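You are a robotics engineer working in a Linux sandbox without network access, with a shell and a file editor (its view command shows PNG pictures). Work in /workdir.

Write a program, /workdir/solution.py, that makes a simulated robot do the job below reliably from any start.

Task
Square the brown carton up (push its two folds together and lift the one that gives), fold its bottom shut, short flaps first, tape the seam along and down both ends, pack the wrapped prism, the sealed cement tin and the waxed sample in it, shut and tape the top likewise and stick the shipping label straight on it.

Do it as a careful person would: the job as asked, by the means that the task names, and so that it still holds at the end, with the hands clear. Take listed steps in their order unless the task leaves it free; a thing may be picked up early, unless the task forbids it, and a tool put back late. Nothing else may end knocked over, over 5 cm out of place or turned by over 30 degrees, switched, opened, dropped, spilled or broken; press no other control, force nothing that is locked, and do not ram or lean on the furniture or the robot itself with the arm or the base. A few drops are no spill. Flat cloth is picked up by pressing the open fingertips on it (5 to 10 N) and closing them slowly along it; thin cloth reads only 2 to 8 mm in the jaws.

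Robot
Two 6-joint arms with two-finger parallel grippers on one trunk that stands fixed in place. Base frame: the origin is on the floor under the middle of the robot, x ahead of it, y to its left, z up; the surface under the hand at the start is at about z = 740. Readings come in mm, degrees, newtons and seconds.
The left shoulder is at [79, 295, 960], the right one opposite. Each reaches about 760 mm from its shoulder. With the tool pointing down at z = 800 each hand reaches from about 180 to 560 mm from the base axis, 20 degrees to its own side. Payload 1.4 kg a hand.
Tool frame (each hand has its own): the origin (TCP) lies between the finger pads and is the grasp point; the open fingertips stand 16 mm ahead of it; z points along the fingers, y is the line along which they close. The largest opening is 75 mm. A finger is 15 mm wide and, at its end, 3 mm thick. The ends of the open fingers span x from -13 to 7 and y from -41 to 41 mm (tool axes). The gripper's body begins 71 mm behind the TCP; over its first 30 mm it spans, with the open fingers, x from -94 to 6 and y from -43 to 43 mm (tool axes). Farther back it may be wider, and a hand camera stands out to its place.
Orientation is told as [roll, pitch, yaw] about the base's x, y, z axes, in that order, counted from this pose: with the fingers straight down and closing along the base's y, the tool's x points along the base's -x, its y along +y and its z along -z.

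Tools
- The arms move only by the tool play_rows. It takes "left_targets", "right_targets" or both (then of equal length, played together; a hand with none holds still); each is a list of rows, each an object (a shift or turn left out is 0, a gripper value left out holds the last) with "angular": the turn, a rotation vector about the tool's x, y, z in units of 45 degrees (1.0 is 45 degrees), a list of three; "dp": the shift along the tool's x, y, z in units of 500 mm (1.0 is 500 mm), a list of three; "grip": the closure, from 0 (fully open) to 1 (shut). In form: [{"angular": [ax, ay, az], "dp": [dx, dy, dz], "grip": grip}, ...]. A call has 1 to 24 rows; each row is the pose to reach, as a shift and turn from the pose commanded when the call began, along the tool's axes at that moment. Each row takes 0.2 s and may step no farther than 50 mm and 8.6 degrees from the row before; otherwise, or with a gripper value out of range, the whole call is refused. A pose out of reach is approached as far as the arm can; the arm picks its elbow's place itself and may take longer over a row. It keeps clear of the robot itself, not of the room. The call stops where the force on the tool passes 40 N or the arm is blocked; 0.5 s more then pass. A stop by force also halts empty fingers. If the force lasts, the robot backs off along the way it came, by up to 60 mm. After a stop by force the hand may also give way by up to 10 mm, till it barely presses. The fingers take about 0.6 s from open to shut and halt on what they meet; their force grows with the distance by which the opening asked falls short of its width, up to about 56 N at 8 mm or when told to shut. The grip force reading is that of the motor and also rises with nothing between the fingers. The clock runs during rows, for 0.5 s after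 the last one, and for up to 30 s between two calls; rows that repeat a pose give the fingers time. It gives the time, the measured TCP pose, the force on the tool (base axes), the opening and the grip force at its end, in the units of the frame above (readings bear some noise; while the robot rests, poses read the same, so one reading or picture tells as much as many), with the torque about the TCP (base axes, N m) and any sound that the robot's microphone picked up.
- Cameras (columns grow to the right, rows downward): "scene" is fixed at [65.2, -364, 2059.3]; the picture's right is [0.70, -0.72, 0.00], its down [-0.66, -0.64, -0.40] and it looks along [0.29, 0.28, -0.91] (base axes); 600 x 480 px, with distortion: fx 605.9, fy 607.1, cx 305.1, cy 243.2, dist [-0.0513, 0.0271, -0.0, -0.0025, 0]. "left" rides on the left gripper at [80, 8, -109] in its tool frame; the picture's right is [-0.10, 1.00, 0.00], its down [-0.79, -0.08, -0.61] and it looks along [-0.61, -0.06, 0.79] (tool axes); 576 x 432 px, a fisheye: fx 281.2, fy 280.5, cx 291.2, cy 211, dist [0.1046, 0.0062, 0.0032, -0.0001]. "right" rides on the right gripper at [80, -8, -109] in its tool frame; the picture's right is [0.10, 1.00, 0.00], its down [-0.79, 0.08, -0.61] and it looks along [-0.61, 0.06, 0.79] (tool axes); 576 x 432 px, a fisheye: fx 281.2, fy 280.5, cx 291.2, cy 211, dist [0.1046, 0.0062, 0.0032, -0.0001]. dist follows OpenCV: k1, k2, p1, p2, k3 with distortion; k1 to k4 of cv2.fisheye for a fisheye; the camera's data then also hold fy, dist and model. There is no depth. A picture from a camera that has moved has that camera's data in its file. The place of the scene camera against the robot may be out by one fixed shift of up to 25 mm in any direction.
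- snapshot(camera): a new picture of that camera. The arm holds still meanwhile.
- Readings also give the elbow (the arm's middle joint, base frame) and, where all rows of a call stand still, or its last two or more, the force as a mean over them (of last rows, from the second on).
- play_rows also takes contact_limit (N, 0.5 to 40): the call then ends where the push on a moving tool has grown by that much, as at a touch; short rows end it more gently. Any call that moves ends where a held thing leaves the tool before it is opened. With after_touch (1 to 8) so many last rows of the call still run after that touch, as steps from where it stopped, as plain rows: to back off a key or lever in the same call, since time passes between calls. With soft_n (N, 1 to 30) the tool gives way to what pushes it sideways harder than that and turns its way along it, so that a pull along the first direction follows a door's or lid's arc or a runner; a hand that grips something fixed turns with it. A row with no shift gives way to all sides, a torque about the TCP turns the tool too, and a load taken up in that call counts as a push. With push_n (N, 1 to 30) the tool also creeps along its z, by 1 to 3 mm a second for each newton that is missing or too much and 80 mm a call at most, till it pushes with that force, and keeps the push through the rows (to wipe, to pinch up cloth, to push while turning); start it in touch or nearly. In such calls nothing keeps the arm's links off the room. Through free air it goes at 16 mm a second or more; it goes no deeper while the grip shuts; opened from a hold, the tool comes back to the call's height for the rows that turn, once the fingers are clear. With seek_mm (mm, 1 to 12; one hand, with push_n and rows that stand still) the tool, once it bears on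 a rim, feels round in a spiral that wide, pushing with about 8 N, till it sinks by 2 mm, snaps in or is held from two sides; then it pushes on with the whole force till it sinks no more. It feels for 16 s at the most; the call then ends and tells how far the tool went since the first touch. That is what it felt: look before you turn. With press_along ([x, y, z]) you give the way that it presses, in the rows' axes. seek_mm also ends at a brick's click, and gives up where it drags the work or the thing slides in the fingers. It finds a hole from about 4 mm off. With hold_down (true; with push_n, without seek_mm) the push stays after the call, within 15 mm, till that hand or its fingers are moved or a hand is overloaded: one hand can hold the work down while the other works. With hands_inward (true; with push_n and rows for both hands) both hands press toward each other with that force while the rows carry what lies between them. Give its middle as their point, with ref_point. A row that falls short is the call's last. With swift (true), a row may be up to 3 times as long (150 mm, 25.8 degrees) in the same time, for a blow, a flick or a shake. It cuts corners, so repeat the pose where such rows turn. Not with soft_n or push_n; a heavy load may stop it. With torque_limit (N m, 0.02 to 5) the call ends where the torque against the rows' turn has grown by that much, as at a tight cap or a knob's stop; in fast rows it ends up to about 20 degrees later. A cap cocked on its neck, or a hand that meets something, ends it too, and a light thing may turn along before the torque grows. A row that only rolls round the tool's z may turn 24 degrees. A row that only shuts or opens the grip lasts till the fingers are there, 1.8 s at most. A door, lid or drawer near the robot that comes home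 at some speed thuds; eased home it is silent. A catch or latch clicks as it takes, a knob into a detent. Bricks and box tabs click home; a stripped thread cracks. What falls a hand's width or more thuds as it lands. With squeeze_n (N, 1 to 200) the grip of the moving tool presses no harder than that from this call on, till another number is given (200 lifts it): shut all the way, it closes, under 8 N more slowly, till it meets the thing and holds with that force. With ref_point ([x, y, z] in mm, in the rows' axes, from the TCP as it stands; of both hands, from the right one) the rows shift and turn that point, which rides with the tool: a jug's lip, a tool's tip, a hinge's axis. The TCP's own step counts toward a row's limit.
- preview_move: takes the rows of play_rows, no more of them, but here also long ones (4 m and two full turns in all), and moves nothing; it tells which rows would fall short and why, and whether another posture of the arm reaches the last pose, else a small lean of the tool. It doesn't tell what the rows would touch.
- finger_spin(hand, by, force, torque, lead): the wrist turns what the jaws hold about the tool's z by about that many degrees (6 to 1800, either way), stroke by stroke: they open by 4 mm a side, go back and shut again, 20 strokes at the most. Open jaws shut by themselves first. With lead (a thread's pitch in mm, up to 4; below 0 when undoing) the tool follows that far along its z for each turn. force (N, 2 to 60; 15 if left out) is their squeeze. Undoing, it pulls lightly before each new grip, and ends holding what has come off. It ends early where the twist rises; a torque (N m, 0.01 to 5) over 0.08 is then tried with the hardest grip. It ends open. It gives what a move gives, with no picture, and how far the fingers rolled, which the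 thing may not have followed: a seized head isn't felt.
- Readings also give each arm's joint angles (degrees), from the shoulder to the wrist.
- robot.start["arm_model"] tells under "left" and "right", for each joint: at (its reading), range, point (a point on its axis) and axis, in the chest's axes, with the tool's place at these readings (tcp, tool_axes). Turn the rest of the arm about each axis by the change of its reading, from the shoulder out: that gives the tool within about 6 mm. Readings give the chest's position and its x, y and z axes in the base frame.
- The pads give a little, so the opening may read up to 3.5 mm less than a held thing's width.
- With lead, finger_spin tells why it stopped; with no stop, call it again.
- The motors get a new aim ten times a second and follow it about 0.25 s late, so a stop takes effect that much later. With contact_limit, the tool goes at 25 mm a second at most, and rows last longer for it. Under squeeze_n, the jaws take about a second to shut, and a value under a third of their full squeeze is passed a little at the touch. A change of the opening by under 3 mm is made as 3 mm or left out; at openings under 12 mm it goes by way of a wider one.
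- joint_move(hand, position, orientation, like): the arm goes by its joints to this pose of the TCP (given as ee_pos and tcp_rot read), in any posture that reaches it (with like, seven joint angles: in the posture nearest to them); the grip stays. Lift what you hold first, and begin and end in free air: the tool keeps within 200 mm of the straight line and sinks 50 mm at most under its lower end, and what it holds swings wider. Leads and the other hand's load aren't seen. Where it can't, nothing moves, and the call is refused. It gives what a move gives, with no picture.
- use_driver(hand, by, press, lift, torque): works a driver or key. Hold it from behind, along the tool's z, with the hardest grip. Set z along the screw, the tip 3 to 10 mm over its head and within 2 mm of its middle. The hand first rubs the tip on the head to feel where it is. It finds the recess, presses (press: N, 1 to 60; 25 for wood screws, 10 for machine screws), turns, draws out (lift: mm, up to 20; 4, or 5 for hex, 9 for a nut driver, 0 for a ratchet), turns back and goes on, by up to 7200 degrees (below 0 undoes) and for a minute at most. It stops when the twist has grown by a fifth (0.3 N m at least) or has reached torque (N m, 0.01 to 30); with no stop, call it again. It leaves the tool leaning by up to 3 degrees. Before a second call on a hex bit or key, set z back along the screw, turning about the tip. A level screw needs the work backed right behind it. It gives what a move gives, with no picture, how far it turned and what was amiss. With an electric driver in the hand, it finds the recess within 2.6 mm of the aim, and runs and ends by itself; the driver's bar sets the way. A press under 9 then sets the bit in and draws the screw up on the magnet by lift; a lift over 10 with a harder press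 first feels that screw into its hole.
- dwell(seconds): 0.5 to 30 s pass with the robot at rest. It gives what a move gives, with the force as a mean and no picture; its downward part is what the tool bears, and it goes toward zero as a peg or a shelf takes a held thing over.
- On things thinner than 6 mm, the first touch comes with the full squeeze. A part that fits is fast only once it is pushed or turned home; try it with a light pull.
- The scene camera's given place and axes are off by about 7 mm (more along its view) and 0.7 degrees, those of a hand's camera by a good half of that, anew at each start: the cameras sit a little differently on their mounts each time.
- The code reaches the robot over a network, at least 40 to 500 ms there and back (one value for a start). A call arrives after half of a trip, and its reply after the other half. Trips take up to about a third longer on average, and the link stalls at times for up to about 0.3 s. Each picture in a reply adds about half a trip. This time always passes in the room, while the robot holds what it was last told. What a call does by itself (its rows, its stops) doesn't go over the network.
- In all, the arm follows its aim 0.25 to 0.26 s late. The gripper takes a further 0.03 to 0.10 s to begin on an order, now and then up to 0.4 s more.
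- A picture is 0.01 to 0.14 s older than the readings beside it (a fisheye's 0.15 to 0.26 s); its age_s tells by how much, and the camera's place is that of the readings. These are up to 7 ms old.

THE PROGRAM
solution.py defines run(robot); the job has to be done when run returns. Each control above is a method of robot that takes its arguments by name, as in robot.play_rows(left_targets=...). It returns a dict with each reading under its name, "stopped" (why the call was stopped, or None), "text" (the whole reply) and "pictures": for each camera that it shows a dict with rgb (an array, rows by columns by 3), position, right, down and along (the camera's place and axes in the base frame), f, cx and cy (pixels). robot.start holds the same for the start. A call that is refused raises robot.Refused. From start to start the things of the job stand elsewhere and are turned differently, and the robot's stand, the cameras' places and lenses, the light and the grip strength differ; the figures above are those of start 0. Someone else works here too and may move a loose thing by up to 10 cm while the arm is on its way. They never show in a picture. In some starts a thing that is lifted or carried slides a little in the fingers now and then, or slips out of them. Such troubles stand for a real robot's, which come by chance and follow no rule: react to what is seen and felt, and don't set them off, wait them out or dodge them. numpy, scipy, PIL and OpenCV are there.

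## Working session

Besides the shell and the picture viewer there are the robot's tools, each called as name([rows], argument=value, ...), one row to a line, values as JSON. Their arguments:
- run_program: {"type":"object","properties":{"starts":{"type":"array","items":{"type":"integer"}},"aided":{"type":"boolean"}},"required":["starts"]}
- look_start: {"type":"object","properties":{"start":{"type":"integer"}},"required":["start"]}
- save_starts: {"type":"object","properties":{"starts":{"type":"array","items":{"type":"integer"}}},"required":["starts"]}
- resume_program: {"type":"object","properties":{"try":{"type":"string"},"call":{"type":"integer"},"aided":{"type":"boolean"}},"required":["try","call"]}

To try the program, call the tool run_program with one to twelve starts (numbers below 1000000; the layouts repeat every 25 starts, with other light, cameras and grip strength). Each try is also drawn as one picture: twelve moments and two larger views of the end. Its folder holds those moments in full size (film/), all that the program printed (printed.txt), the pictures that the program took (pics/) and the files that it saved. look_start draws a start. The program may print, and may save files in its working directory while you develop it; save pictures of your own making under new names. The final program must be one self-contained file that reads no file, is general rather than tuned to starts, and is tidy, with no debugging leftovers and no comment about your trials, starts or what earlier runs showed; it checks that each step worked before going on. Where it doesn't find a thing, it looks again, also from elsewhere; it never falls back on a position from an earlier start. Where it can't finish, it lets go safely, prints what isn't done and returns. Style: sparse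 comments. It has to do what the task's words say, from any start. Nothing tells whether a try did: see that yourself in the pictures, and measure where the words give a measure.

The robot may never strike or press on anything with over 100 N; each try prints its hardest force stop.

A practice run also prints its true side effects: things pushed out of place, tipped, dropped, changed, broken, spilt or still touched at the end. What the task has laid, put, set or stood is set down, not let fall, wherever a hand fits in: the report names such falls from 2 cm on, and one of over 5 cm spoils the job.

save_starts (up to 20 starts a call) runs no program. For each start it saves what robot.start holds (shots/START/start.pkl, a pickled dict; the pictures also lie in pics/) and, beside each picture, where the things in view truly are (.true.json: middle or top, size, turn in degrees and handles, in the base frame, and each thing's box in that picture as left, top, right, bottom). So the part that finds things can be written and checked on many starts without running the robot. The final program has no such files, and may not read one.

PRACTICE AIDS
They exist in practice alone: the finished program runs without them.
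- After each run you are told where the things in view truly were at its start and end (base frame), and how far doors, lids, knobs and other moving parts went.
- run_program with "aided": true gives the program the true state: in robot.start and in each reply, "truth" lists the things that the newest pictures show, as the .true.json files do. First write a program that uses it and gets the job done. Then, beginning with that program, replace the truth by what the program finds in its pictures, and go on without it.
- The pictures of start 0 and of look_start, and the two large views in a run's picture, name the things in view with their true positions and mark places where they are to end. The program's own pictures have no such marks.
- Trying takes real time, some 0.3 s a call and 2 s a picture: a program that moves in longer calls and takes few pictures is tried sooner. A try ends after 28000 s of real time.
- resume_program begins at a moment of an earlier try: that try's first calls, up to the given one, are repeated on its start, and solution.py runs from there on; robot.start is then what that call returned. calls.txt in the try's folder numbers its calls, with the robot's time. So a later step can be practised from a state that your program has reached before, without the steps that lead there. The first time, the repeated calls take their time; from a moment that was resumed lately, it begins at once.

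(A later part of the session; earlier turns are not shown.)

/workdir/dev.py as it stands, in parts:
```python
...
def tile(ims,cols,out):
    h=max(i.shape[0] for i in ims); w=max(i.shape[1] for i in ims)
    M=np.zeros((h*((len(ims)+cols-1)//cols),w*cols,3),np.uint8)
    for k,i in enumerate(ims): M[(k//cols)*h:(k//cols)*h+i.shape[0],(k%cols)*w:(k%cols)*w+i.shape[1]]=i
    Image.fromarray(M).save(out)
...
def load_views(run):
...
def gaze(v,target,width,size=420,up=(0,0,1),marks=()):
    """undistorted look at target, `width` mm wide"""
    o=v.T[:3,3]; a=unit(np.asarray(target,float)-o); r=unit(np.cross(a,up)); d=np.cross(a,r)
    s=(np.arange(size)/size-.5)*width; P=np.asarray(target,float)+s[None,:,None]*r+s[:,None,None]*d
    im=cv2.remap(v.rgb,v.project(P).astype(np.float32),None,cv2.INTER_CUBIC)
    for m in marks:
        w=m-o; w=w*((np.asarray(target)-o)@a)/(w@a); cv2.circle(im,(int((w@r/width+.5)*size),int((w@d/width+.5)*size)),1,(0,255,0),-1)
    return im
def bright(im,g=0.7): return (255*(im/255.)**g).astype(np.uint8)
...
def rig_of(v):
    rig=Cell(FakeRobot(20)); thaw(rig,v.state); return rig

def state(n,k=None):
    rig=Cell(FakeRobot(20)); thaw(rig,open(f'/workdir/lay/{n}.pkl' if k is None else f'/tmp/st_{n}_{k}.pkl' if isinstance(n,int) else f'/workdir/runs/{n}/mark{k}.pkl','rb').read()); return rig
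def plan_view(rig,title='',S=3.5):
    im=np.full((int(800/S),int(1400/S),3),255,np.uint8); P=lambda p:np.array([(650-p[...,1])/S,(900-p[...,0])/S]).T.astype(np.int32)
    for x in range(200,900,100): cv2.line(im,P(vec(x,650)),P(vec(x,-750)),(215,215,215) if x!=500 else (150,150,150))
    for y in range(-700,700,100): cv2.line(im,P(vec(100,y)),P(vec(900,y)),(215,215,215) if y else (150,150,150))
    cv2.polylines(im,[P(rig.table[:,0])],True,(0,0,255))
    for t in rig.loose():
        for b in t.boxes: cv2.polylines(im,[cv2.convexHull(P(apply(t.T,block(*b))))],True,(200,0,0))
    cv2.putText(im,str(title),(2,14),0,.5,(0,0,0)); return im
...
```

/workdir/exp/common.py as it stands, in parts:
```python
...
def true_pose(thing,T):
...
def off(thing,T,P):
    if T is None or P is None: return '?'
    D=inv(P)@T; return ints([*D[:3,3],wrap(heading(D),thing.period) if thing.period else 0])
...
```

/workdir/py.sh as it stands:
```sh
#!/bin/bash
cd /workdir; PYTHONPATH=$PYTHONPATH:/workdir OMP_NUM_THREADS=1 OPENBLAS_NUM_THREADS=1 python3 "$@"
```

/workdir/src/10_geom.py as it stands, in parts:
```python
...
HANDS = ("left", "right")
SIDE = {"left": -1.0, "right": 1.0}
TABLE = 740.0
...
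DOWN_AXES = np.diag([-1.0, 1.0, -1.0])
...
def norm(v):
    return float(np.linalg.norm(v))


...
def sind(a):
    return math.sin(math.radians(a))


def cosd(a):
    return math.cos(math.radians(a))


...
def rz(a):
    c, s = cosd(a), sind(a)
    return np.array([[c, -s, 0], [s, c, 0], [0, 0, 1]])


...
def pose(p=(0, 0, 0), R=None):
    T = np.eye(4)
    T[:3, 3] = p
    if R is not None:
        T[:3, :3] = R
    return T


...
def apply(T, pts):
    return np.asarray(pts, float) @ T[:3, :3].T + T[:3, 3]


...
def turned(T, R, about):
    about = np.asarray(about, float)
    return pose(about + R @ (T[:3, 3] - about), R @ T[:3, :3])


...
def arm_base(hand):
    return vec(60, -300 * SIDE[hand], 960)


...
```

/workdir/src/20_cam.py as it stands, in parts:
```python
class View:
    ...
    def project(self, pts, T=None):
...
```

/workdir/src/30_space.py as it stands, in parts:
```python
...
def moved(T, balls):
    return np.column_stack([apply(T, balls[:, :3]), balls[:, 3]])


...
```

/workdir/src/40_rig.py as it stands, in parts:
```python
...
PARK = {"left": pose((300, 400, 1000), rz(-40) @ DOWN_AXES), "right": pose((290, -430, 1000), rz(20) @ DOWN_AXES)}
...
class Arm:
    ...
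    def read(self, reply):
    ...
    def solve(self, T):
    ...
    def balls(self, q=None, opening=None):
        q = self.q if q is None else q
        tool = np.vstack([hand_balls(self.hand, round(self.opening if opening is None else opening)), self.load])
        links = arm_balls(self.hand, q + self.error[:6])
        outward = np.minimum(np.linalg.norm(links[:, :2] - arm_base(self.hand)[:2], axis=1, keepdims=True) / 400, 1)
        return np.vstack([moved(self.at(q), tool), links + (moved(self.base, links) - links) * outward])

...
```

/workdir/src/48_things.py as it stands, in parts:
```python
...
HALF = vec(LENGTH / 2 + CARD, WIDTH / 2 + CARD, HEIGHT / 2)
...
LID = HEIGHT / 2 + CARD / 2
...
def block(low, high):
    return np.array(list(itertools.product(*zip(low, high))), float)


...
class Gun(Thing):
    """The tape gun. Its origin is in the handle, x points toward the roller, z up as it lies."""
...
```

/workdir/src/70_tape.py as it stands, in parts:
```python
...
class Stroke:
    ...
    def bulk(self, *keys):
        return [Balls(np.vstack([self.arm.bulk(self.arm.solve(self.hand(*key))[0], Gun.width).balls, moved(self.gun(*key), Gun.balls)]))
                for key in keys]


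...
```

```bash
cd /workdir && cat src/50_sight.py; tail -n +71 dev.py; cat exp/common.py
```

```text
def ramp(value, low, high):
    return np.clip((value - low) / (high - low), 0, 1)


# From a pixel's warmth (red over blue), green and light, all as logs against the table's, to its share of a colour.
COLOURS = {
    "table": lambda w, g, l: ramp(np.abs(w), 0.14, 0.07) * ramp(l, -0.6, -0.45) * ramp(l, 0.4, 0.25),
    "card": lambda w, g, l: ramp(w, 0.08, 0.66) * ramp(np.abs(g - 0.06), 0.22, 0.14),
    "tape": lambda w, g, l: ramp(w, 0.85, 1.05) * ramp(np.abs(g - 0.08), 0.22, 0.14),
    "red": lambda w, g, l: ramp(g, 0, -0.3),
    "yellow": lambda w, g, l: ramp(g, 0.17, 0.3),
    "blue": lambda w, g, l: ramp(w, -0.02, -0.36),
    "warm": lambda w, g, l: ramp(w, 0.03, 0.2),
    "white": lambda w, g, l: ramp(l, -0.1, 0.35) * ramp(w, 0.6, 0.4),
    "paper": lambda w, g, l: ramp(w, 0.62, 0.34) * ramp(w, 0.04, 0.14) * ramp(l, -0.25, 0),
    "dark": lambda w, g, l: ramp(l, -0.12, -0.42) * ramp(np.abs(w - 0.1), 0.25, 0.12),
}


def tones(view):
    r, g, b = np.log(cv2.GaussianBlur(view.rgb.astype(np.float32), (0, 0), 0.7) + 8).transpose(2, 0, 1)
    return np.dstack([r - b, g - (r + b) / 2, (r + g + b) / 3])


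def level_grid(z, step):
    x, y = np.meshgrid(np.arange(150.0, 1100, step), np.arange(-1000.0, 800, step), indexing="ij")
    return np.dstack([x, y, np.full_like(x, z)])


def table_tone(views):
    """The table is the coldest large surface before the robot."""
    points, found = level_grid(TABLE, 8)[26:80, 65:170], []
    for view in views:
        px = view.project(points)
        found.append(view.sample(px, tones(view))[view.sample(px, view.clear) > 0.9])
    found = np.vstack(found)
    found = found[found[:, 2] > np.median(found[:, 2]) - 0.25]
    return np.median(found[np.abs(found[:, 0] - np.percentile(found[:, 0], 18)) < 0.06], 0)


def share(view, colour):
    if colour not in view.shares:
        view.shares[colour] = COLOURS[colour](*(tones(view) - view.tints[view.camera]).transpose(2, 0, 1)).astype(np.float32)
    return view.shares[colour]


def clear_of(view, things, margin=0):
    """Which pixels are clear of the robot and, by so many pixels, of the things."""
    clear = view.clear.copy()
    for solid in (apply(thing.T, solid) for thing in things for solid in sum(thing.looks.values(), [])):
        if apply(inv(view.T), solid)[:, 2].min() > 0:
            cv2.fillConvexPoly(clear, cv2.convexHull(view.project((solid + solid[:, None]) / 2).reshape(-1, 2).astype(np.int32)), 0)
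    return cv2.erode(clear, np.ones((2 * margin + 1,) * 2, np.uint8))


def level_map(views, colour, z, others=()):
    """The share of a colour all over a level plane, leaving out the other things."""
    grid = level_grid(z, 5)
    total, weight = np.zeros((2, *grid.shape[:2]), np.float32)
    for view in views:
        px, sight = view.project(grid), grid - view.T[:3, 3]
        seen = view.sample(px, clear_of(view, others)) * (-sight[..., 2] > 0.5 * np.linalg.norm(sight, axis=-1))
        total += view.sample(px, share(view, colour)) * seen
        weight += seen
    return grid, total / np.maximum(weight, 1)


def table_outline(views, known):
    """The convex hull of what is seen of the table top, and of points known to lie on it."""
    grid, table = level_map(views, "table", TABLE)
    count, labels, stats, _ = cv2.connectedComponentsWithStats(
        cv2.morphologyEx((table > 0.55).astype(np.uint8), cv2.MORPH_OPEN, cv2.getStructuringElement(cv2.MORPH_ELLIPSE, (7, 7))))
    large = [k for k in range(1, count) if stats[k, 4] > 0.04 * stats[1:, 4].max()]
    return cv2.convexHull(np.vstack([grid[np.isin(labels, large)], *known])[:, :2].astype(np.float32))


def silhouette(solids, eye, step):
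    """Points on the outline of convex solids as seen from the eye, as weights of their corners, and the normals there."""
    corners = np.vstack(solids) - eye
    local = corners @ axes(corners.mean(0), x=(1, 0.3, 0.1))
    weights, normals, cones, first = [], [], [], 0
    for solid in solids if local[:, 2].min() > 15 else []:
        own = local[first:first + len(solid)]
        a = first + cv2.convexHull((1000 * own[:, :2] / own[:, 2:]).astype(np.float32), returnPoints=False)[:, 0]
        b, first = np.roll(a, -1), first + len(solid)
        n = np.cross(corners[b], corners[a])
        cones.append(n / (np.linalg.norm(n, axis=1)[:, None] + 1e-9))
        run = np.r_[0, np.cumsum(np.linalg.norm(n, axis=1) / np.linalg.norm(corners[a], axis=1))]
        edge, t = np.divmod(np.interp(np.arange(step / 2, run[-1], step), run, np.arange(len(run))), 1)
        edge, pick = edge.astype(int), np.eye(len(corners))
        weights.append(pick[a[edge]] * (1 - t[:, None]) + pick[b[edge]] * t[:, None])
        normals.append(cones[-1][edge])
    weights, normals = np.vstack([np.zeros((0, len(corners))), *weights]), np.vstack([np.zeros((0, 3)), *normals])
    free = np.ones(len(weights), bool)
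    for cone, off in itertools.product(cones, (0.3, 5)):
        free &= ((weights @ corners + off * normals) @ cone.T).max(1) > 0
    return weights[free], normals[free]


def edges(view, colour, points, normals, reach):
    """Searches so far (mm) along the normals for where a colour ends: which points show, which have an edge, and how far out."""
    pixel = max(0.6, norm(points.mean(0) - view.T[:3, 3]) / view.f[0])
    steps = np.arange(-6 - round(2 * reach / pixel), 7 + round(2 * reach / pixel)) * pixel / 2
    lines = view.project(points[:, None] + normals[:, None] * steps[:, None])
    own, clear = view.sample(lines, share(view, colour)), view.sample(lines, view.clear) > 0.9
    fits = clear[:, :-12] & clear[:, 12:] & (np.maximum(own[:, :-12], own[:, 3:-9]) > 0.65) & (own[:, 12:] < 0.4)
    slope = (own[:, 4:-8] - own[:, 8:-4]) * fits
    peak = np.abs(np.arange(slope.shape[1]) - slope.argmax(1)[:, None]) <= 3
    weight = np.maximum(slope, 0) ** 2 * peak + 1e-12
    return clear[:, len(steps) // 2], slope.max(1) > 0.15, weight @ steps[6:-6] / weight.sum(1)


def traced(looks, views, reach, step=8.0):
    """For each view and colour: the outline's weights, the edges found, their normals, and how many points show."""
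    for view, (colour, solids) in itertools.product(views, looks.items()):
        weights, normals = silhouette(solids, view.T[:3, 3], step)
        if len(weights):
            points = weights @ np.vstack(solids)
            shown, good, out = edges(view, colour, points, normals, reach)
            yield view, colour, weights[good], (points + normals * out[:, None])[good], normals[good], (shown | good).sum()


def placed(looks, T):
    return {colour: [apply(T, solid) for solid in solids] for colour, solids in looks.items()}


def nudged(T, x):
    return pose(T[:3, 3] + (x[0], x[1], 0), rz(x[2]) @ T[:3, :3])


def robust_fit(misfit, x, scale, weight, rounds=2):
    """Gauss-Newton steps on Cauchy-weighted misfits, with a unit prior on x. Also gives the doubt that is left."""
    for _ in range(rounds):
        r = misfit(x)
        J = np.column_stack([(misfit(x + d * 1e-3) - r) / 1e-3 for d in np.eye(len(x))])
        step = np.zeros(len(x))
        for _ in range(6):
            w = weight ** 2 / (1 + ((r + J @ step) / scale) ** 2)
            spread = np.linalg.inv(J.T @ (J * w[:, None]) + np.eye(len(x)))
            step = -spread @ (J.T @ (w * r) + x)
        x = x + step
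    return x, np.sqrt(np.diag(spread))


def fit_outline(shape, doubt, views, reaches=(12, 8, 5, 4)):
    """Fits the numbers that shape() takes to the pictures. Also gives their doubt and the share of the outline that agrees."""
    def misfit(x):
        corners = {colour: np.vstack(solids) for colour, solids in shape(x * doubt).items()}
        return np.concatenate([[0]] + [((w @ corners[colour] - p) * n).sum(1) for _, colour, w, p, n, _ in found])

    x = np.zeros(len(doubt))
    for reach in reaches:
        found = list(traced(shape(x * doubt), views, reach))
        x, left = robust_fit(misfit, x, reach / 2.5, 0.25, 1)
    return x * doubt, left * doubt, (np.abs(misfit(x)) < 3.5).sum() / (4 + sum(f[-1] for f in found))


def agreement(looks, views, shifts, depth):
    """How well the outline agrees with the pictures after each of the shifts."""
    total, count = np.zeros(len(shifts)), 1
    for view, (colour, solids) in itertools.product(views, looks.items()):
        weights, normals = silhouette(solids, view.T[:3, 3], np.ptp(np.vstack(solids), axis=0).max() / 12)
        if len(weights):
            inner, outer = (view.project(weights @ np.vstack(solids) + side * depth * normals + shifts[:, None]) for side in (-1, 1))
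            own = share(view, colour)
            value = view.sample(inner, own) * (1 - view.sample(outer, own)) * view.sample(outer, view.clear) - view.sample(inner, share(view, "table"))
            total += (value * view.sample(inner, view.clear)).sum(1)
            count += len(weights)
    return total / count


def sweep(thing, views, T, reach, turn):
    """The best pose on a coarse grid round T."""
    corners = np.vstack(sum(thing.looks.values(), []))
    size, middle = np.ptp(corners, axis=0), (corners.min(0) + corners.max(0)) / 2
    step = 12.0 if size[1] > 125 else 7.0
    line = np.arange(-(reach // step), reach // step + 1) * step
    shifts = np.array([(x, y, 0) for x in line for y in line if math.hypot(x, y) <= reach])
    turns = np.linspace(-turn, turn, 1 + 2 * math.ceil(turn * size.max() / step / 130)) if thing.period else [0]
    best = (-math.inf, T)
    for P in (turned(T, rz(a), apply(T, middle)) for a in turns):
        values = agreement(placed(thing.looks, P), views, shifts, 0.75 * step)
        if values.max() > best[0]:
            best = (values.max(), shifted(P, shifts[values.argmax()]))
    return best


def shows(thing, views, T, colour=None):
    """The largest share of a thing's middle part that one of the views shows, in this colour if one is given."""
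    corners = next(iter(thing.looks.values()))[0]
    points = apply(T, np.vstack([corners.mean(0) + (corners - corners.mean(0)) * k for k in (0.15, 0.35, 0.55, 0.75)]))
    return max(v.sample(v.project(points), v.clear * (share(v, colour) if colour else 1)).mean() for v in views)


def refine(thing, views, T, rise=0.01):
    """How well the pictures fit the thing near T (0 where they show too little of it), and its pose."""
    def moved_by(x):
        return shifted(nudged(T, x), UP * x[3])

    x, doubt, agreed = fit_outline(lambda x: placed(thing.looks, moved_by(x)), vec(12, 12, 6 if thing.period else 0.01, rise), views)
    return agreed * (doubt[:2].max() < 4 + rise and shows(thing, views, moved_by(x), thing.hint) > 0.1), moved_by(x)


def track(thing, views, T):
    """Like refine, for a thing that may have been shifted."""
    near = refine(thing, views, T)
    if near[0] > 0.66:
        return near
    far = refine(thing, views, sweep(thing, views, T, 130, 45)[1])
    return far if far[0] > near[0] + 0.05 else near


def likeliest(found):
    return max([(0.0, None), *found], key=lambda f: f[0])


def corner_of(blank, views):
    """How far the lying carton stands open."""
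    def fit(corner):
        x, _, agreed = fit_outline(lambda x: placed(blank.solids(corner and max(6, corner + x[3])), nudged(blank.T, x)), vec(10, 10, 4, 8), views)
        return agreed + 0.06 * (corner == 0), corner and max(6, corner + x[3])

    score, corner = max(map(fit, (0, 20, 40, 55, 70, 85)))
    return corner if score > 0.6 else blank.corner


def discover(thing, views, table, others):
    """Like refine, for a thing that may lie anywhere on the table."""
    corners = np.vstack(next(iter(thing.looks.values())))
    size, middle = np.ptp(corners, axis=0), (corners.min(0) + corners.max(0)) / 2
    grid, hint = level_map(views, thing.hint, TABLE + thing.height + middle[2], others)
    on_top = cv2.fillConvexPoly(np.zeros(hint.shape, np.uint8), ((table[:, 0] - grid[0, 0, :2]) / 5)[:, ::-1].astype(np.int32), 1)
    hint, found = cv2.GaussianBlur(hint * on_top, (0, 0), size[:2].min() / 15), []
    for _ in range(5):
        seed = grid[np.unravel_index(hint.argmax(), hint.shape)]
        if hint.max() > 0.04:
            best = sorted(views, key=lambda v: -shows(thing, [v], place(seed, rz(-90), middle)) - 0.2 * (not v.fisheye))
            found.append(sweep(thing, best[:2], place(seed, rz(-90), middle), 20 + size.max() / 4, thing.period / 2))
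        hint *= np.linalg.norm(grid - seed, axis=-1) > 30 + size.max() / 3
    return likeliest(refine(thing, views, T) for _, T in sorted(found, key=lambda f: -f[0])[:3])
def state(n,k=None):
    rig=Cell(FakeRobot(20)); thaw(rig,open(f'/workdir/lay/{n}.pkl' if k is None else f'/tmp/st_{n}_{k}.pkl' if isinstance(n,int) else f'/workdir/runs/{n}/mark{k}.pkl','rb').read()); return rig
def plan_view(rig,title='',S=3.5):
    im=np.full((int(800/S),int(1400/S),3),255,np.uint8); P=lambda p:np.array([(650-p[...,1])/S,(900-p[...,0])/S]).T.astype(np.int32)
    for x in range(200,900,100): cv2.line(im,P(vec(x,650)),P(vec(x,-750)),(215,215,215) if x!=500 else (150,150,150))
    for y in range(-700,700,100): cv2.line(im,P(vec(100,y)),P(vec(900,y)),(215,215,215) if y else (150,150,150))
    cv2.polylines(im,[P(rig.table[:,0])],True,(0,0,255))
    for t in rig.loose():
        for b in t.boxes: cv2.polylines(im,[cv2.convexHull(P(apply(t.T,block(*b))))],True,(200,0,0))
    cv2.putText(im,str(title),(2,14),0,.5,(0,0,0)); return im
def grid(f,xs,ys,hs):
    print('    ',*[f'{y:7d}' for y in ys])
    for x in xs:
        print(f'{x:4d}',*[(lambda c,h:f'{min(c,999):3.0f}/{h:<3d}'[:7] if c<1e9 else '   .   ')(*min((f(x,y,h),abs(h)) for h in hs)) for y in ys])


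import pickle, json, time, traceback, sys, types, base64, zlib
np.set_printoptions(precision=1,suppress=True,linewidth=220)
def ints(v): return ' '.join(str(int(round(x))) for x in v)
def where(T): return f"({ints([*T[:2,3],heading(T)])})" if abs(T[2,2])>.9 else f"({ints(T[:3,3])} z->{atan2d(T[1,2],T[0,2]):.0f})"
_M=types.ModuleType('sol'); sys.modules['sol']=_M
for _c in(Arm,Blank,Carton,Item,Gun,Feeder,Label,Leaflet,Box,Drum,Balls): _c.__module__='sol'; setattr(_M,_c.__name__,_c)
def freeze(rig,**extra): return pickle.dumps(({k:v for k,v in vars(rig).items() if k!='robot' and not callable(v)},extra))
def thaw(rig,data):
    d,extra=pickle.loads(data); fresh=rig.items; vars(rig).update(d)
    for a in rig.arm.values(): a.set_error(a.error)
    for a,b in zip(rig.items,fresh): a.tilts=b.tilts; a.slot=b.slot; a.packed=a.packed is not None and a.packed is not False
    if rig.packer is None and rig.gun.home is not None: rig.packer='left' if rig.inland((450,260))>45 else 'right'; rig.tin_end=-SIDE[rig.packer]
    return extra
NAMES={'tape gun':'red tape gun','label feeder':'shipping label','leaflet':'carton leaflet','label':'shipping label'}
def truth_box(N):
    th=90
    for k in('left','right','back'):
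        if f'brown carton {k} wall' in N: th=N[f'brown carton {k} wall']['now']; th=180-th if k=='back' else th
    c=75*cosd(th); W={'front':vec(-c,76.75*sind(th),0),'back':vec(c,-76.75*sind(th),0),'left':vec(-111.75,0,0),'right':vec(111.75,0,0)}; P=[];Q=[]
    for k,w in W.items():
        n='brown carton' if k=='front' else f'brown carton {k} wall'
        if n in N: P.append(w); Q.append(N[n]['centre'])
        for e,s in(('top',1),('bottom',-1)):
            n=f'brown carton {k} {e} flap'
            if n in N: P.append(w+UP*s*(50 if k in('front','back') else 46.5)); Q.append(N[n]['pivot'])
    if len(P)<4: return None,th
    P,Q=np.array(P),np.array(Q); R=Rotation.align_vectors(Q-Q.mean(0),P-P.mean(0))[0].as_matrix()
    return place(Q.mean(0),R,P.mean(0)),th
def true_pose(thing,T):
    if isinstance(thing,Blank):
        if 'brown carton' not in T: return None
        t=T['brown carton']; a=t['centre']; b=T.get('brown carton back wall',{}).get('pivot')
        return on_table(a[0],a[1],atan2d(b[1]-a[1],b[0]-a[0]) if b and thing.corner<40 else t['yaw'])
    if isinstance(thing,Carton):
        B=truth_box(T)[0]
        return None if B is None else min((B@pose(R=R) for R in(np.eye(3),rx(180),ry(180),rz(180))),key=lambda P:gap(P,thing.T)[1])
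    t=T.get(NAMES.get(thing.name,thing.name))
    if t and thing.name!='leaflet': return pose(t['handles'][0] if 'handles' in t else t['centre'],rz(t['yaw']))
    if t: return thing.at(*t['centre'][:2],t['yaw'])
def off(thing,T,P):
    if T is None or P is None: return '?'
    D=inv(P)@T; return ints([*D[:3,3],wrap(heading(D),thing.period) if thing.period else 0])
def flaps(N): return '/'.join(' '.join(str(round(N[n]['now'])) if n in N else '-' for k in('right','left','front','back') for n in[f'brown carton {k} {e} flap']) for e in('bottom','top'))
```

```bash
cd /workdir && cat > /tmp/a.py <<'E'
exec(open('/workdir/dev.py').read())
ims=[]
V=load_views('109_start15')
for v in V:
    if v.n in (132,133,137,140,141,145): ims.append(cv2.resize(bright(v.rgb),(480,380))); print(v.n,v.camera)
tile(ims,3,'/workdir/v/a.png')
E
./py.sh /tmp/a.py 2>&1 | tail -6
```

```text
132 scene
133 left
137 scene
140 scene
141 left
145 scene
```

View /workdir/v/a.png

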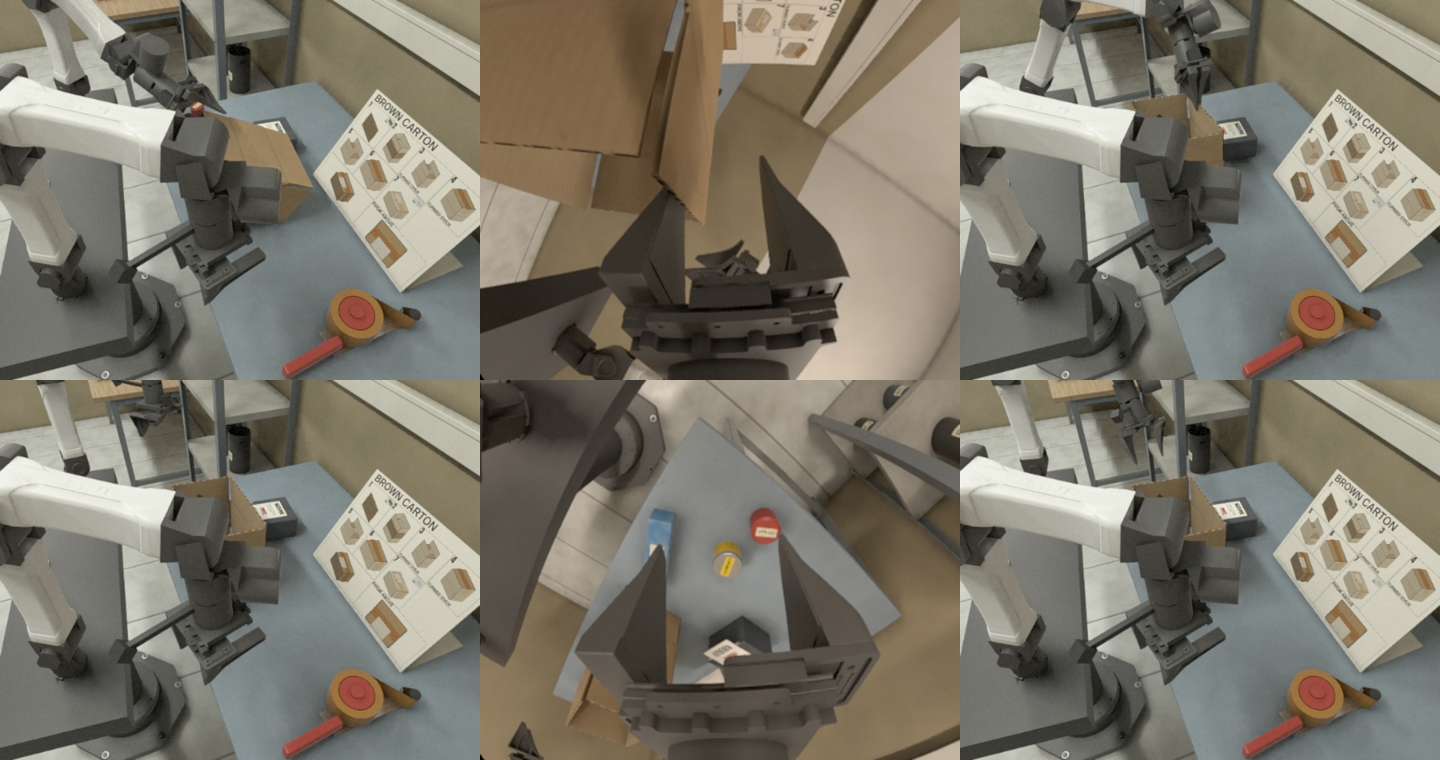

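```bash
cd /workdir && ls shots | tr '\n' ' '; python3 - <<'E'
import json,os,numpy as np
print()
for s in sorted(map(int,os.listdir('/workdir/shots'))):
    d=json.load(open(f'/workdir/shots/{s}/pics/000_scene.json')); print(s,[int(x) for x in d['position']],end='; ')
E
cat src/52_calib.py | sed -n 1,50p; ls lay | tr '\n' ' '; cat dryall.sh; cat dry.py
```

```text
0 1 10 11 12 13 14 15 16 17 18 19 2 20 21 22 23 24 3 4 5 6 7 8 9 
0 [65, -364, 2059]; 1 [181, -296, 1732]; 2 [288, -281, 1774]; 3 [269, -129, 1736]; 4 [17, -664, 1435]; 5 [306, -204, 1876]; 6 [356, -189, 1721]; 7 [239, -553, 1646]; 8 [319, -399, 1851]; 9 [62, -320, 2158]; 10 [302, 246, 1747]; 11 [352, -352, 1724]; 12 [147, 191, 2135]; 13 [366, -585, 1439]; 14 [353, -126, 1767]; 15 [308, -736, 1506]; 16 [300, -112, 1780]; 17 [277, -212, 1687]; 18 [326, 143, 1715]; 19 [313, 111, 1773]; 20 [363, -91, 1807]; 21 [159, -409, 2073]; 22 [318, -98, 1734]; 23 [364, -44, 1787]; 24 [87, -459, 2042]; 

# Points on the outer and inner edges of the open fingers as the left camera sees them; the right one is its mirror.
FINGER_OUTLINE = [
    (-1, [(7, -41.2, 10.2), (7, -43.7, -4.7), (7, -47.1, -16.7), (7, -51.2, -26.6), (7, -55.0, -35.6), (7, -58.8, -44.9)]),
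    (1, [(1.5, -37.5, 11.8), (-5.3, -37.5, 7.2), (-11, -37.5, 1), (-16, -37.5, -5.4), (-20.7, -37.5, -12.5), (-25.6, -37.5, -19.6)]),
    (1, [(7, 40.7, 7.6), (7, 43.4, -7.4), (7, 47.2, -18.8), (7, 50.9, -27.6), (7, 54.2, -35.6), (7, 57.0, -42.4)]),
    (-1, [(-6.9, 37.5, 23.3), (-14.2, 37.5, 17.3), (-20.7, 37.5, 10), (-26, 37.5, 1.9), (-30.7, 37.5, -6.6), (-35.2, 37.5, -15.3)])]
ARM_DOUBT = vec(1.2, 1.2, 1.2, 3, 3, 3, 4, 4, 4, 0.6, 0.6, 0.6, 3, 3, 5, 0.4, 0.4, 0.4)
SCENE_DOUBT = vec(14, 14, 20, 0.7, 0.7, 0.7)


def finger_edges(view, hand, mount, reach):
    """Model points, found pixels and normals on the outlines of the open fingers."""
    light = np.log(cv2.GaussianBlur(view.rgb.max(2).astype(np.float32), (0, 0), 0.8) + 40)
    steps = np.arange(-reach - 1, reach + 1.01, 0.25)
    found = []
    for side, points in FINGER_OUTLINE:
        points = np.array(points) * vec(1, -SIDE[hand], 1)
        px = view.project(points, mount)
        t = np.gradient(px, axis=0)
        n = np.column_stack([-t[:, 1], t[:, 0]]) / np.linalg.norm(t, axis=1)[:, None]
        n *= np.sign(n[:, :1]) * side * -SIDE[hand]
        line = view.sample(px[:, None] + n[:, None] * steps[None, :, None], light)
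        rise = line[:, 8:] - line[:, :-8]
        good = rise.max(1) > 0.12
        found.append((points[good], (px + n * steps[rise.argmax(1) + 4][:, None])[good], n[good]))
    return [np.vstack(part) for part in zip(*found)]


def adjust(rig, views, flat, flat_doubt=(30, 30, 5)):
    """Fits the errors of both arms and of the scene camera, and the flat carton's place, to pictures of it."""
    doubt, guess = np.r_[ARM_DOUBT, ARM_DOUBT, SCENE_DOUBT, flat_doubt], flat.T

    def settle(x):
        x = x * doubt
        rig.arm["left"].set_error(x[:18])
        rig.arm["right"].set_error(x[18:36])
        rig.scene_error = pose(x[36:39], rotvec(x[39:42]))
        for view in views:
            rig.aim_view(view)
        flat.T = nudged(guess, x[42:])

    def misfit(x):
        settle(x)
        parts = [((v.project(apply(flat.T, p)) - px) * n).sum(1) for v, p, px, n in outlines]
        parts += [((v.project(p, v.mount @ rig.arm[v.camera].mount) - px) * n).sum(1) for v, p, px, n in fingers]
        return np.concatenate(parts)

    x = np.zeros(len(doubt))
0.pkl 1.pkl 10.pkl 11.pkl 12.pkl 13.pkl 14.pkl 16.pkl 18.pkl 19.pkl 2.pkl 20.pkl 21.pkl 22.pkl 23.pkl 24.pkl 3.pkl 4.pkl 5.pkl 6.pkl 8.pkl 9.pkl #!/bin/bash
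# dryall.sh [layouts...] : dry runs on both CPUs
cd /workdir; L=${@:-$(ls lay | sed 's/.pkl//' | sort -n)}
echo $L | xargs -n1 -P2 sh -c './py.sh dry.py -v $0 > /tmp/dry_$0.txt 2>&1; tail -1 /tmp/dry_$0.txt' | sort -n | uniq | cut -c1-${W:-230}
"""dry.py [-v] layout|mark.pkl ... : the whole job on ideal kinematics, no physics"""
import sys; exec(open('/workdir/dev.py').read())
V='-v' in sys.argv; OUT=[]
def log(*a):
    if V and not str(a[0]).startswith(('   gun','   took','   open','   follow')): print(*a)
    if a[0]=='position': DEV['pos']=f'{a[2]}{a[4]}'
    if a[0] in('shift','gun'): OUT.append(a[0][0].upper())
noise=np.random.default_rng(1)
def play(self,steps):
    for h in steps[0]:
        a=self.arm[h]; a.command,a.aim,a.lean=steps[-1][h][:3]; a.q=a.aim.copy()
        if steps[-1][h][3] is not None: a.opening=steps[-1][h][3]
        if a.held and a.grasp is not None: a.opening=a.held.width
    DEV['rows']=DEV.get('rows',0)+len(steps)+3
    return None,len(steps)
def dev_reach(arm,path):
    sp=min([arm.solve(p)[1] for p in path if np.ndim(p)==2]+[0])
    if sp<-1: OUT.append(f'!{sys._getframe(2).f_code.co_name}/{sys._getframe(3).f_code.co_name}{sp:.0f}')
def review(s):
    s.park(); s.carton.T=nudged(s.carton.T,noise.normal(0,(3,3,1))); s.guesses=[]
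    if s.carton.T[2,2]>.9 and abs(wrap(heading(s.carton.T)+80))>90: s.carton.T=s.carton.T@pose(R=rz(180))
    return []
Rig.play=play; Rig.look=Cell.watch=Cell.find=Rig.call=Rig.resync=lambda *a,**k:None; Cell.review=review; Cell.sight=lambda s,h,t:t.T
upstanding=lambda r:r.review() or []; taped=labelled=lambda *a:True
def _in(s,i,v): i.loose,i.packed=False,True; s.carton.weight+=i.weight
Cell.look_inside=_in
exec(open('/workdir/exp/drypatch.py').read())
_req=require
def require(c,m): _req(c or 'in the jaws' in m or 'not taken' in m,m)
for name in [a for a in sys.argv[1:] if a!='-v']:
    rig=Cell(FakeRobot(20)); k0=thaw(rig,open(name if '.pkl' in name else f'lay/{name}.pkl','rb').read())['k']; OUT.clear(); t0=time.time(); DEV['rows']=0
    for h,a in rig.arm.items(): a.q=a.aim=a.command=a.solve(PARK[h])[0]
    for k,(n,step) in list(enumerate(STEPS))[k0:]:
        t=time.time(); DEV['pos']=''; open(f'/tmp/st_{name.split("/")[-1]}_{k}.pkl','wb').write(freeze(rig,k=k))
        try: step(rig)
        except Trouble as e: OUT.append(f'FAIL {k} {e} {[f.name for f in traceback.extract_tb(e.__traceback__)][1:-2]}'); open(f'/tmp/st_{name.split("/")[-1]}_f.pkl','wb').write(freeze(rig,k=k)); break
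        if k in(2,3,4,7,10,11,14): OUT.append(DEV['pos'])
        if V: print('==',k,n,f'{time.time()-t:.0f}s')
    print(name[-20:],*OUT,f'{time.time()-t0:.0f}s',f"{DEV['rows']/5:.0f}s"*V,flush=True)
```

```bash
cd /workdir && cp runs/109_start7/mark2.pkl lay/7.pkl; cp runs/109_start15/mark2.pkl lay/15.pkl; cat > /tmp/a.py <<'E'
exec(open('/workdir/dev.py').read())
work=np.array(list(itertools.product((340,420,500,580),(-300,-200,-100,0,100),(TABLE,TABLE+125,TABLE+250))),float)
def hid(balls,eye,pts):
    rays=pts-eye; rays/=np.linalg.norm(rays,axis=1)[:,None]; to=balls[:,:3]-eye; far=np.linalg.norm(to,axis=1)
    return (rays@to.T>np.sqrt(np.maximum(far**2-(balls[:,3]+8)**2,0))).any(1).mean()
for s in range(25):
    if s==17: continue
    rig=state(s); eye=np.array(json.load(open(f'/workdir/shots/{s}/pics/000_scene.json'))['position']); out=[]
    gun=moved(rig.gun.T,Gun.balls)[:,:3]
    for h in HANDS:
        for a in (0,15,30,45,60) if h=='right' else (0,30):
            P=pose(turned(PARK[h],rz(-SIDE[h]*a),arm_base(h))[:3,3],PARK[h][:3,:3]); q,sp=rig.arm[h].solve(P); B=rig.arm[h].bulk(q,75).balls
            out.append(f'{hid(B,eye,work)*100:2.0f}/{hid(B,eye,gun)*100:<3.0f}')
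        out.append('|')
    print(s,*out,round(sp))
E
./py.sh /tmp/a.py 2>&1 | tail -26
```

```text
0  0/0    0/0   |  3/58   0/21   0/0    0/0    0/0   | 5
1  0/0    0/0   |  0/100  0/26   0/5    0/0    0/0   | 6
2  0/0    0/0   |  0/11   0/5    0/0    0/0    0/0   | 8
3  0/0    0/0   |  0/5    0/0    0/0    0/0    0/0   | 8
4  0/0    0/0   | 73/0   82/0   87/0   82/0   42/0   | 8
5  0/0    0/0   |  0/11   0/21   0/0    0/0    0/0   | 7
6  0/0    0/0   |  0/0    0/0    0/0    0/0    0/0   | 8
7  0/0    0/0   | 25/0    5/26   0/5    0/0    0/0   | 8
8  0/0    0/0   |  0/0    0/0    0/0    0/0    0/0   | 8
9  0/0    0/0   |  0/26   0/37   0/16   0/0    0/0   | 8
10  0/0    0/0   |  0/0    0/0    0/0    0/0    0/0   | 8
11  0/0    0/0   |  0/0    0/0    0/0    0/0    0/0   | 8
12  0/0    0/0   |  0/84   0/26   0/11   0/0    0/0   | 8
13  0/0    0/0   | 40/0    3/0    0/0    0/0    0/0   | 8
14  0/0    0/0   |  0/26   0/5    0/0    0/0    0/0   | 8
15  0/0    0/0   | 62/0   32/0    0/0    0/0    0/0   | 3
16  0/0    0/0   |  0/0    0/0    0/0    0/0    0/0   | 8
18  0/0    0/0   |  0/21   0/0    0/0    0/0    0/0   | 8
19  0/0    0/0   |  0/0    0/0    0/0    0/0    0/0   | 8
20  0/0    0/0   |  0/0    0/0    0/0    0/0    0/0   | 8
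21  0/0    0/0   |  2/16   0/26   0/5    0/0    0/0   | 8
22  0/0    0/0   |  0/0    0/0    0/0    0/0    0/0   | 8
23  0/0    0/0   |  0/0    0/0    0/0    0/0    0/0   | 8
24  0/0    0/0   |  8/16   0/37   0/16   0/0    0/0   | 8
```

```bash
cd /workdir && cat > /tmp/a.py <<'E'
exec(open('/workdir/dev.py').read())
work=np.array(list(itertools.product((340,420,500,580),(-300,-200,-100,0,100),(TABLE,TABLE+125,TABLE+250))),float)
def hid(balls,eye,pts):
    rays=pts-eye; rays/=np.linalg.norm(rays,axis=1)[:,None]; to=balls[:,:3]-eye; far=np.linalg.norm(to,axis=1)
    return (rays@to.T>np.sqrt(np.maximum(far**2-(balls[:,3]+8)**2,0))).any(1).mean()
s=4
rig=state(s); eye=np.array(json.load(open(f'/workdir/shots/{s}/pics/000_scene.json'))['position']); h='right'
for z in (1000,900):
  for r in (200,260,340,420):
    out=[]
    for a in (-30,-15,0,15,30,45,60,75,90,105,120):
        P=pose((60+r*cosd(a),-300-r*sind(a),z),rz(20)@DOWN_AXES); q,sp=rig.arm[h].solve(P); B=rig.arm[h].bulk(q,75).balls
        out.append(f'{hid(B,eye,work)*100:3.0f}'+'* '[int(sp>2)])
    print(z,r,*out)
tile([cv2.resize(np.array(Image.open(f'shots/{s}/pics/000_scene.png').convert('RGB')),(500,400)) for s in (4,13)]+[plan_view(rig,4,2.8)],3,'v/a.png')
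E
./py.sh /tmp/a.py 2>&1 | tail -26
```

```text
1000 200  28   45   60   73   78   90   93   77   33    3    0*
1000 260  28   38   50   60   73   83   90   82   37    0*   0*
1000 340  23   37*  47   58   70   80   92   83   30    0*   0*
1000 420  32*  50*  52*  55*  65*  68*  72*  62*  18*   0*   0*
900 200  32   45   60   75   75   72   50   25    3    0    0*
900 260  40   52   62   80   83   82   67   32    8    0*   0*
900 340  35   55   60   73   80   88   82   52   13    0*   0*
900 420  35   57   63   75   68   75   70   47    8    0*   0*
```

View /workdir/v/a.png

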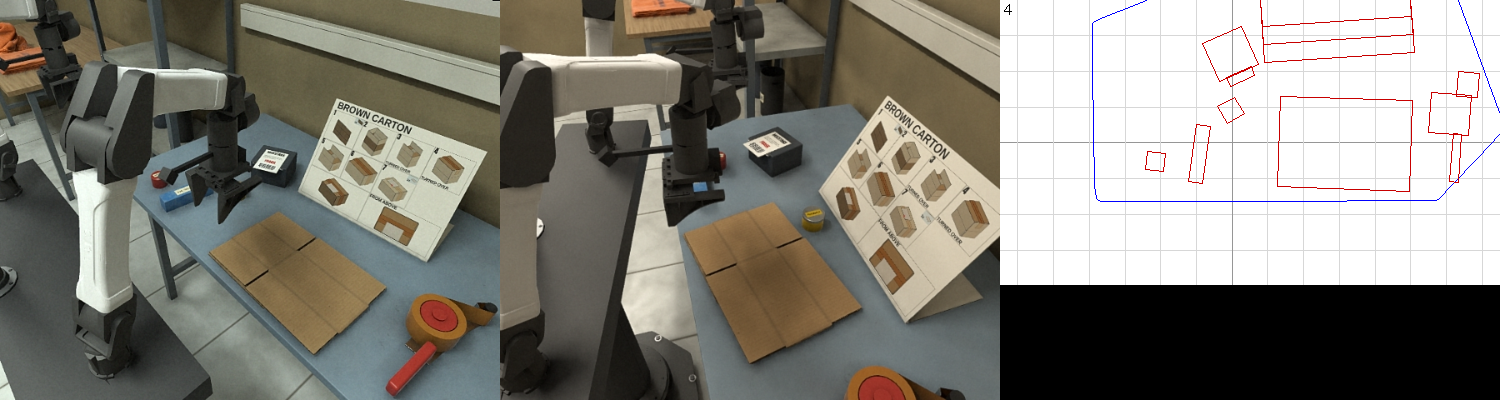

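```bash
cd /workdir && cat > /tmp/a.py <<'E'
exec(open('/workdir/dev.py').read())
ims=[]
for run,steps in (('109_start8',(5,12)),('109_start7',(5,))):
    V=load_views(run)
    for k,v in enumerate(V):
        if v.step in steps and v.camera=='right' and V[k-1].camera=='left' and V[k-2].camera=='right':
            for w in (V[k-1],v):
                B=rig_of(w).carton.T; ims.append(bright(gaze(w,apply(B,(SIDE[w.camera]*HALF[0],0,5)),190,260,marks=[apply(B,(SIDE[w.camera]*HALF[0],40,LID-d)) for d in range(0,101,20)]),.8)); print(run,w.n,w.camera)
tile(ims[:10],6,'/workdir/v/a.png')
E
./py.sh /tmp/a.py 2>&1 | tail -12 | tr '\n' ';'
```

```text
109_start8 292 left;109_start8 295 right;109_start8 628 left;109_start8 631 right;109_start7 263 left;109_start7 266 right;109_start7 331 left;109_start7 334 right;
```

View /workdir/v/a.png

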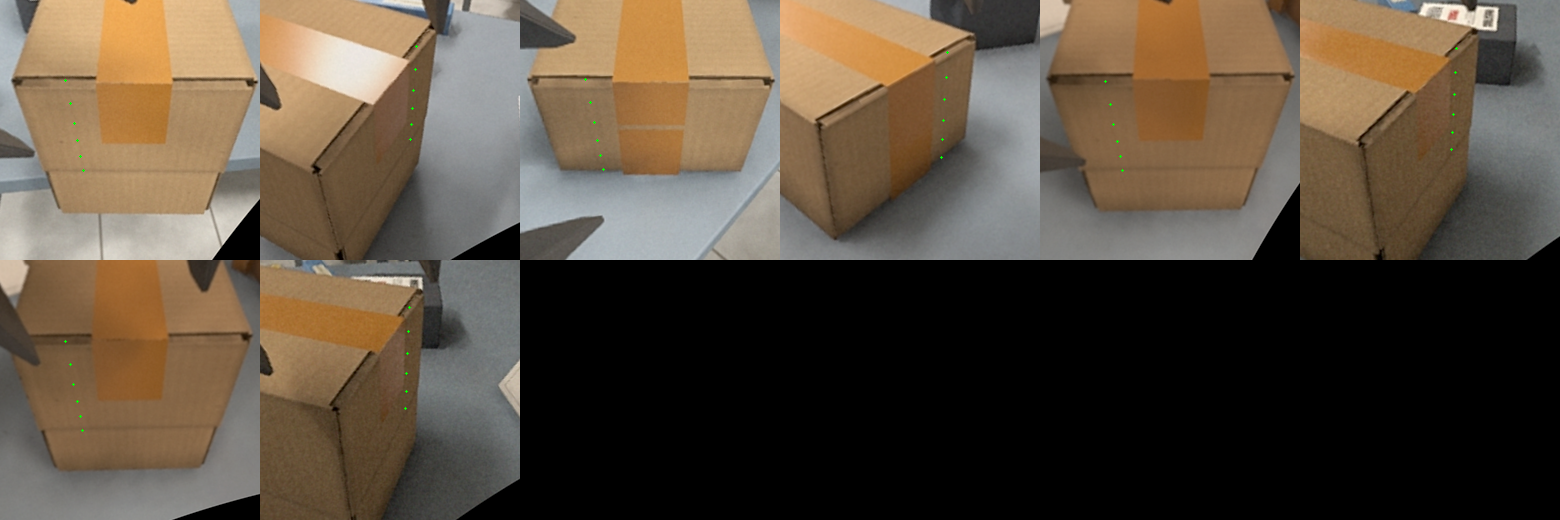

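```bash
cd /workdir && awk '/^== 14/,0' runs/109_start7/log.txt | cut -c1-200 | head -32; cat > /tmp/a.py <<'E'
exec(open('/workdir/dev.py').read())
ims=[]
V=load_views('109_start7')
for k,v in enumerate(V):
    if v.step==14 and v.camera=='left' and V[k-1].camera=='scene' and v.openings['left']<60 and v.openings['left']>20:
        rig=rig_of(v); v.tints=rig.tints; im=bright(v.rgb).copy()
        for p in v.project(apply(rig.feeder.T,block((-38,-57,0),(38,57,0)))): cv2.circle(im,tuple(int(x) for x in p),3,(0,255,0),-1)
        ims.append(im); print(v.n,off(rig.feeder,rig.feeder.T,true_pose(rig.feeder,{**V[k-1].truth,**v.truth})))
tile(ims[:3],3,'/workdir/v/a.png')
E
./py.sh /tmp/a.py 2>&1 | tail -12
```

```text
== 14 sticking the label on #570 t1177 cpu80 th 90 - - - -/90 90 90 90
position label_cost (490 -191 -58) here 12
label left [0. 1. 0.] -1.0 26
   opening 0.0
TROUBLE 577 the label is not in the jaws ['label', 'take_label']
position label_cost (490 -191 -58) here 9
label left [0. 1. 0.] -1.0 26
   opening 0.0
TROUBLE 592 the label is not in the jaws ['label', 'take_label']
!! 594 ["left hand out of reach, approached as far as the arm can: row 1 (row 1: the arm can't take that pose from this posture; short by 0"]
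!! 597 ['left hand out of reach, approached as far as the arm can: row 21 (row 21: joint 4 at its end (1 is at the shoulder); short by 6.0 ']
    saw 600 label feeder 0.46 (557 169 -103) err 3 1 3 -2
position label_cost (490 -191 -58) here 9
label left [0. 1. 0.] -1.0 26
   opening 0.3
   laid #617 th 90 off -2 1 0 rot 0 0 1 - - - -/90 90 90 90
    MOVED 644 label feeder 0.69 (582 162 -102) err -239 -232 -30 44
   label 0.77 -7 43 52 0 true -8 32 53 -88
TROUBLE 644 the label is not straight on the lid ['label']
!! 645 ['left hand out of reach, approached as far as the arm can: row 1 (row 1: joint 4 at its end (1 is at the shoulder); short by 18.0 m']
    saw 651 label feeder 0.61 (583 160 -101) err -239 -230 -30 45
   label 0.77 -7 43 52 0 true -8 32 53 -88
TROUBLE 654 the label is not straight on the lid ['label']
    saw 661 label feeder 0.61 (583 160 -101) err -239 -230 -30 45
   label 0.77 -7 43 52 0 true -8 32 53 -88
TROUBLE 664 the label is not straight on the lid ['label']
    saw 671 label feeder 0.62 (583 160 -101) err -240 -230 -30 45
   label 0.79 -7 43 52 0 true -8 32 53 -88
TROUBLE 674 the label is not straight on the lid ['label']
FAILED sticking the label on
575 2 -1 0 -2
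590 3 -5 0 -3
605 3 1 3 -2
```

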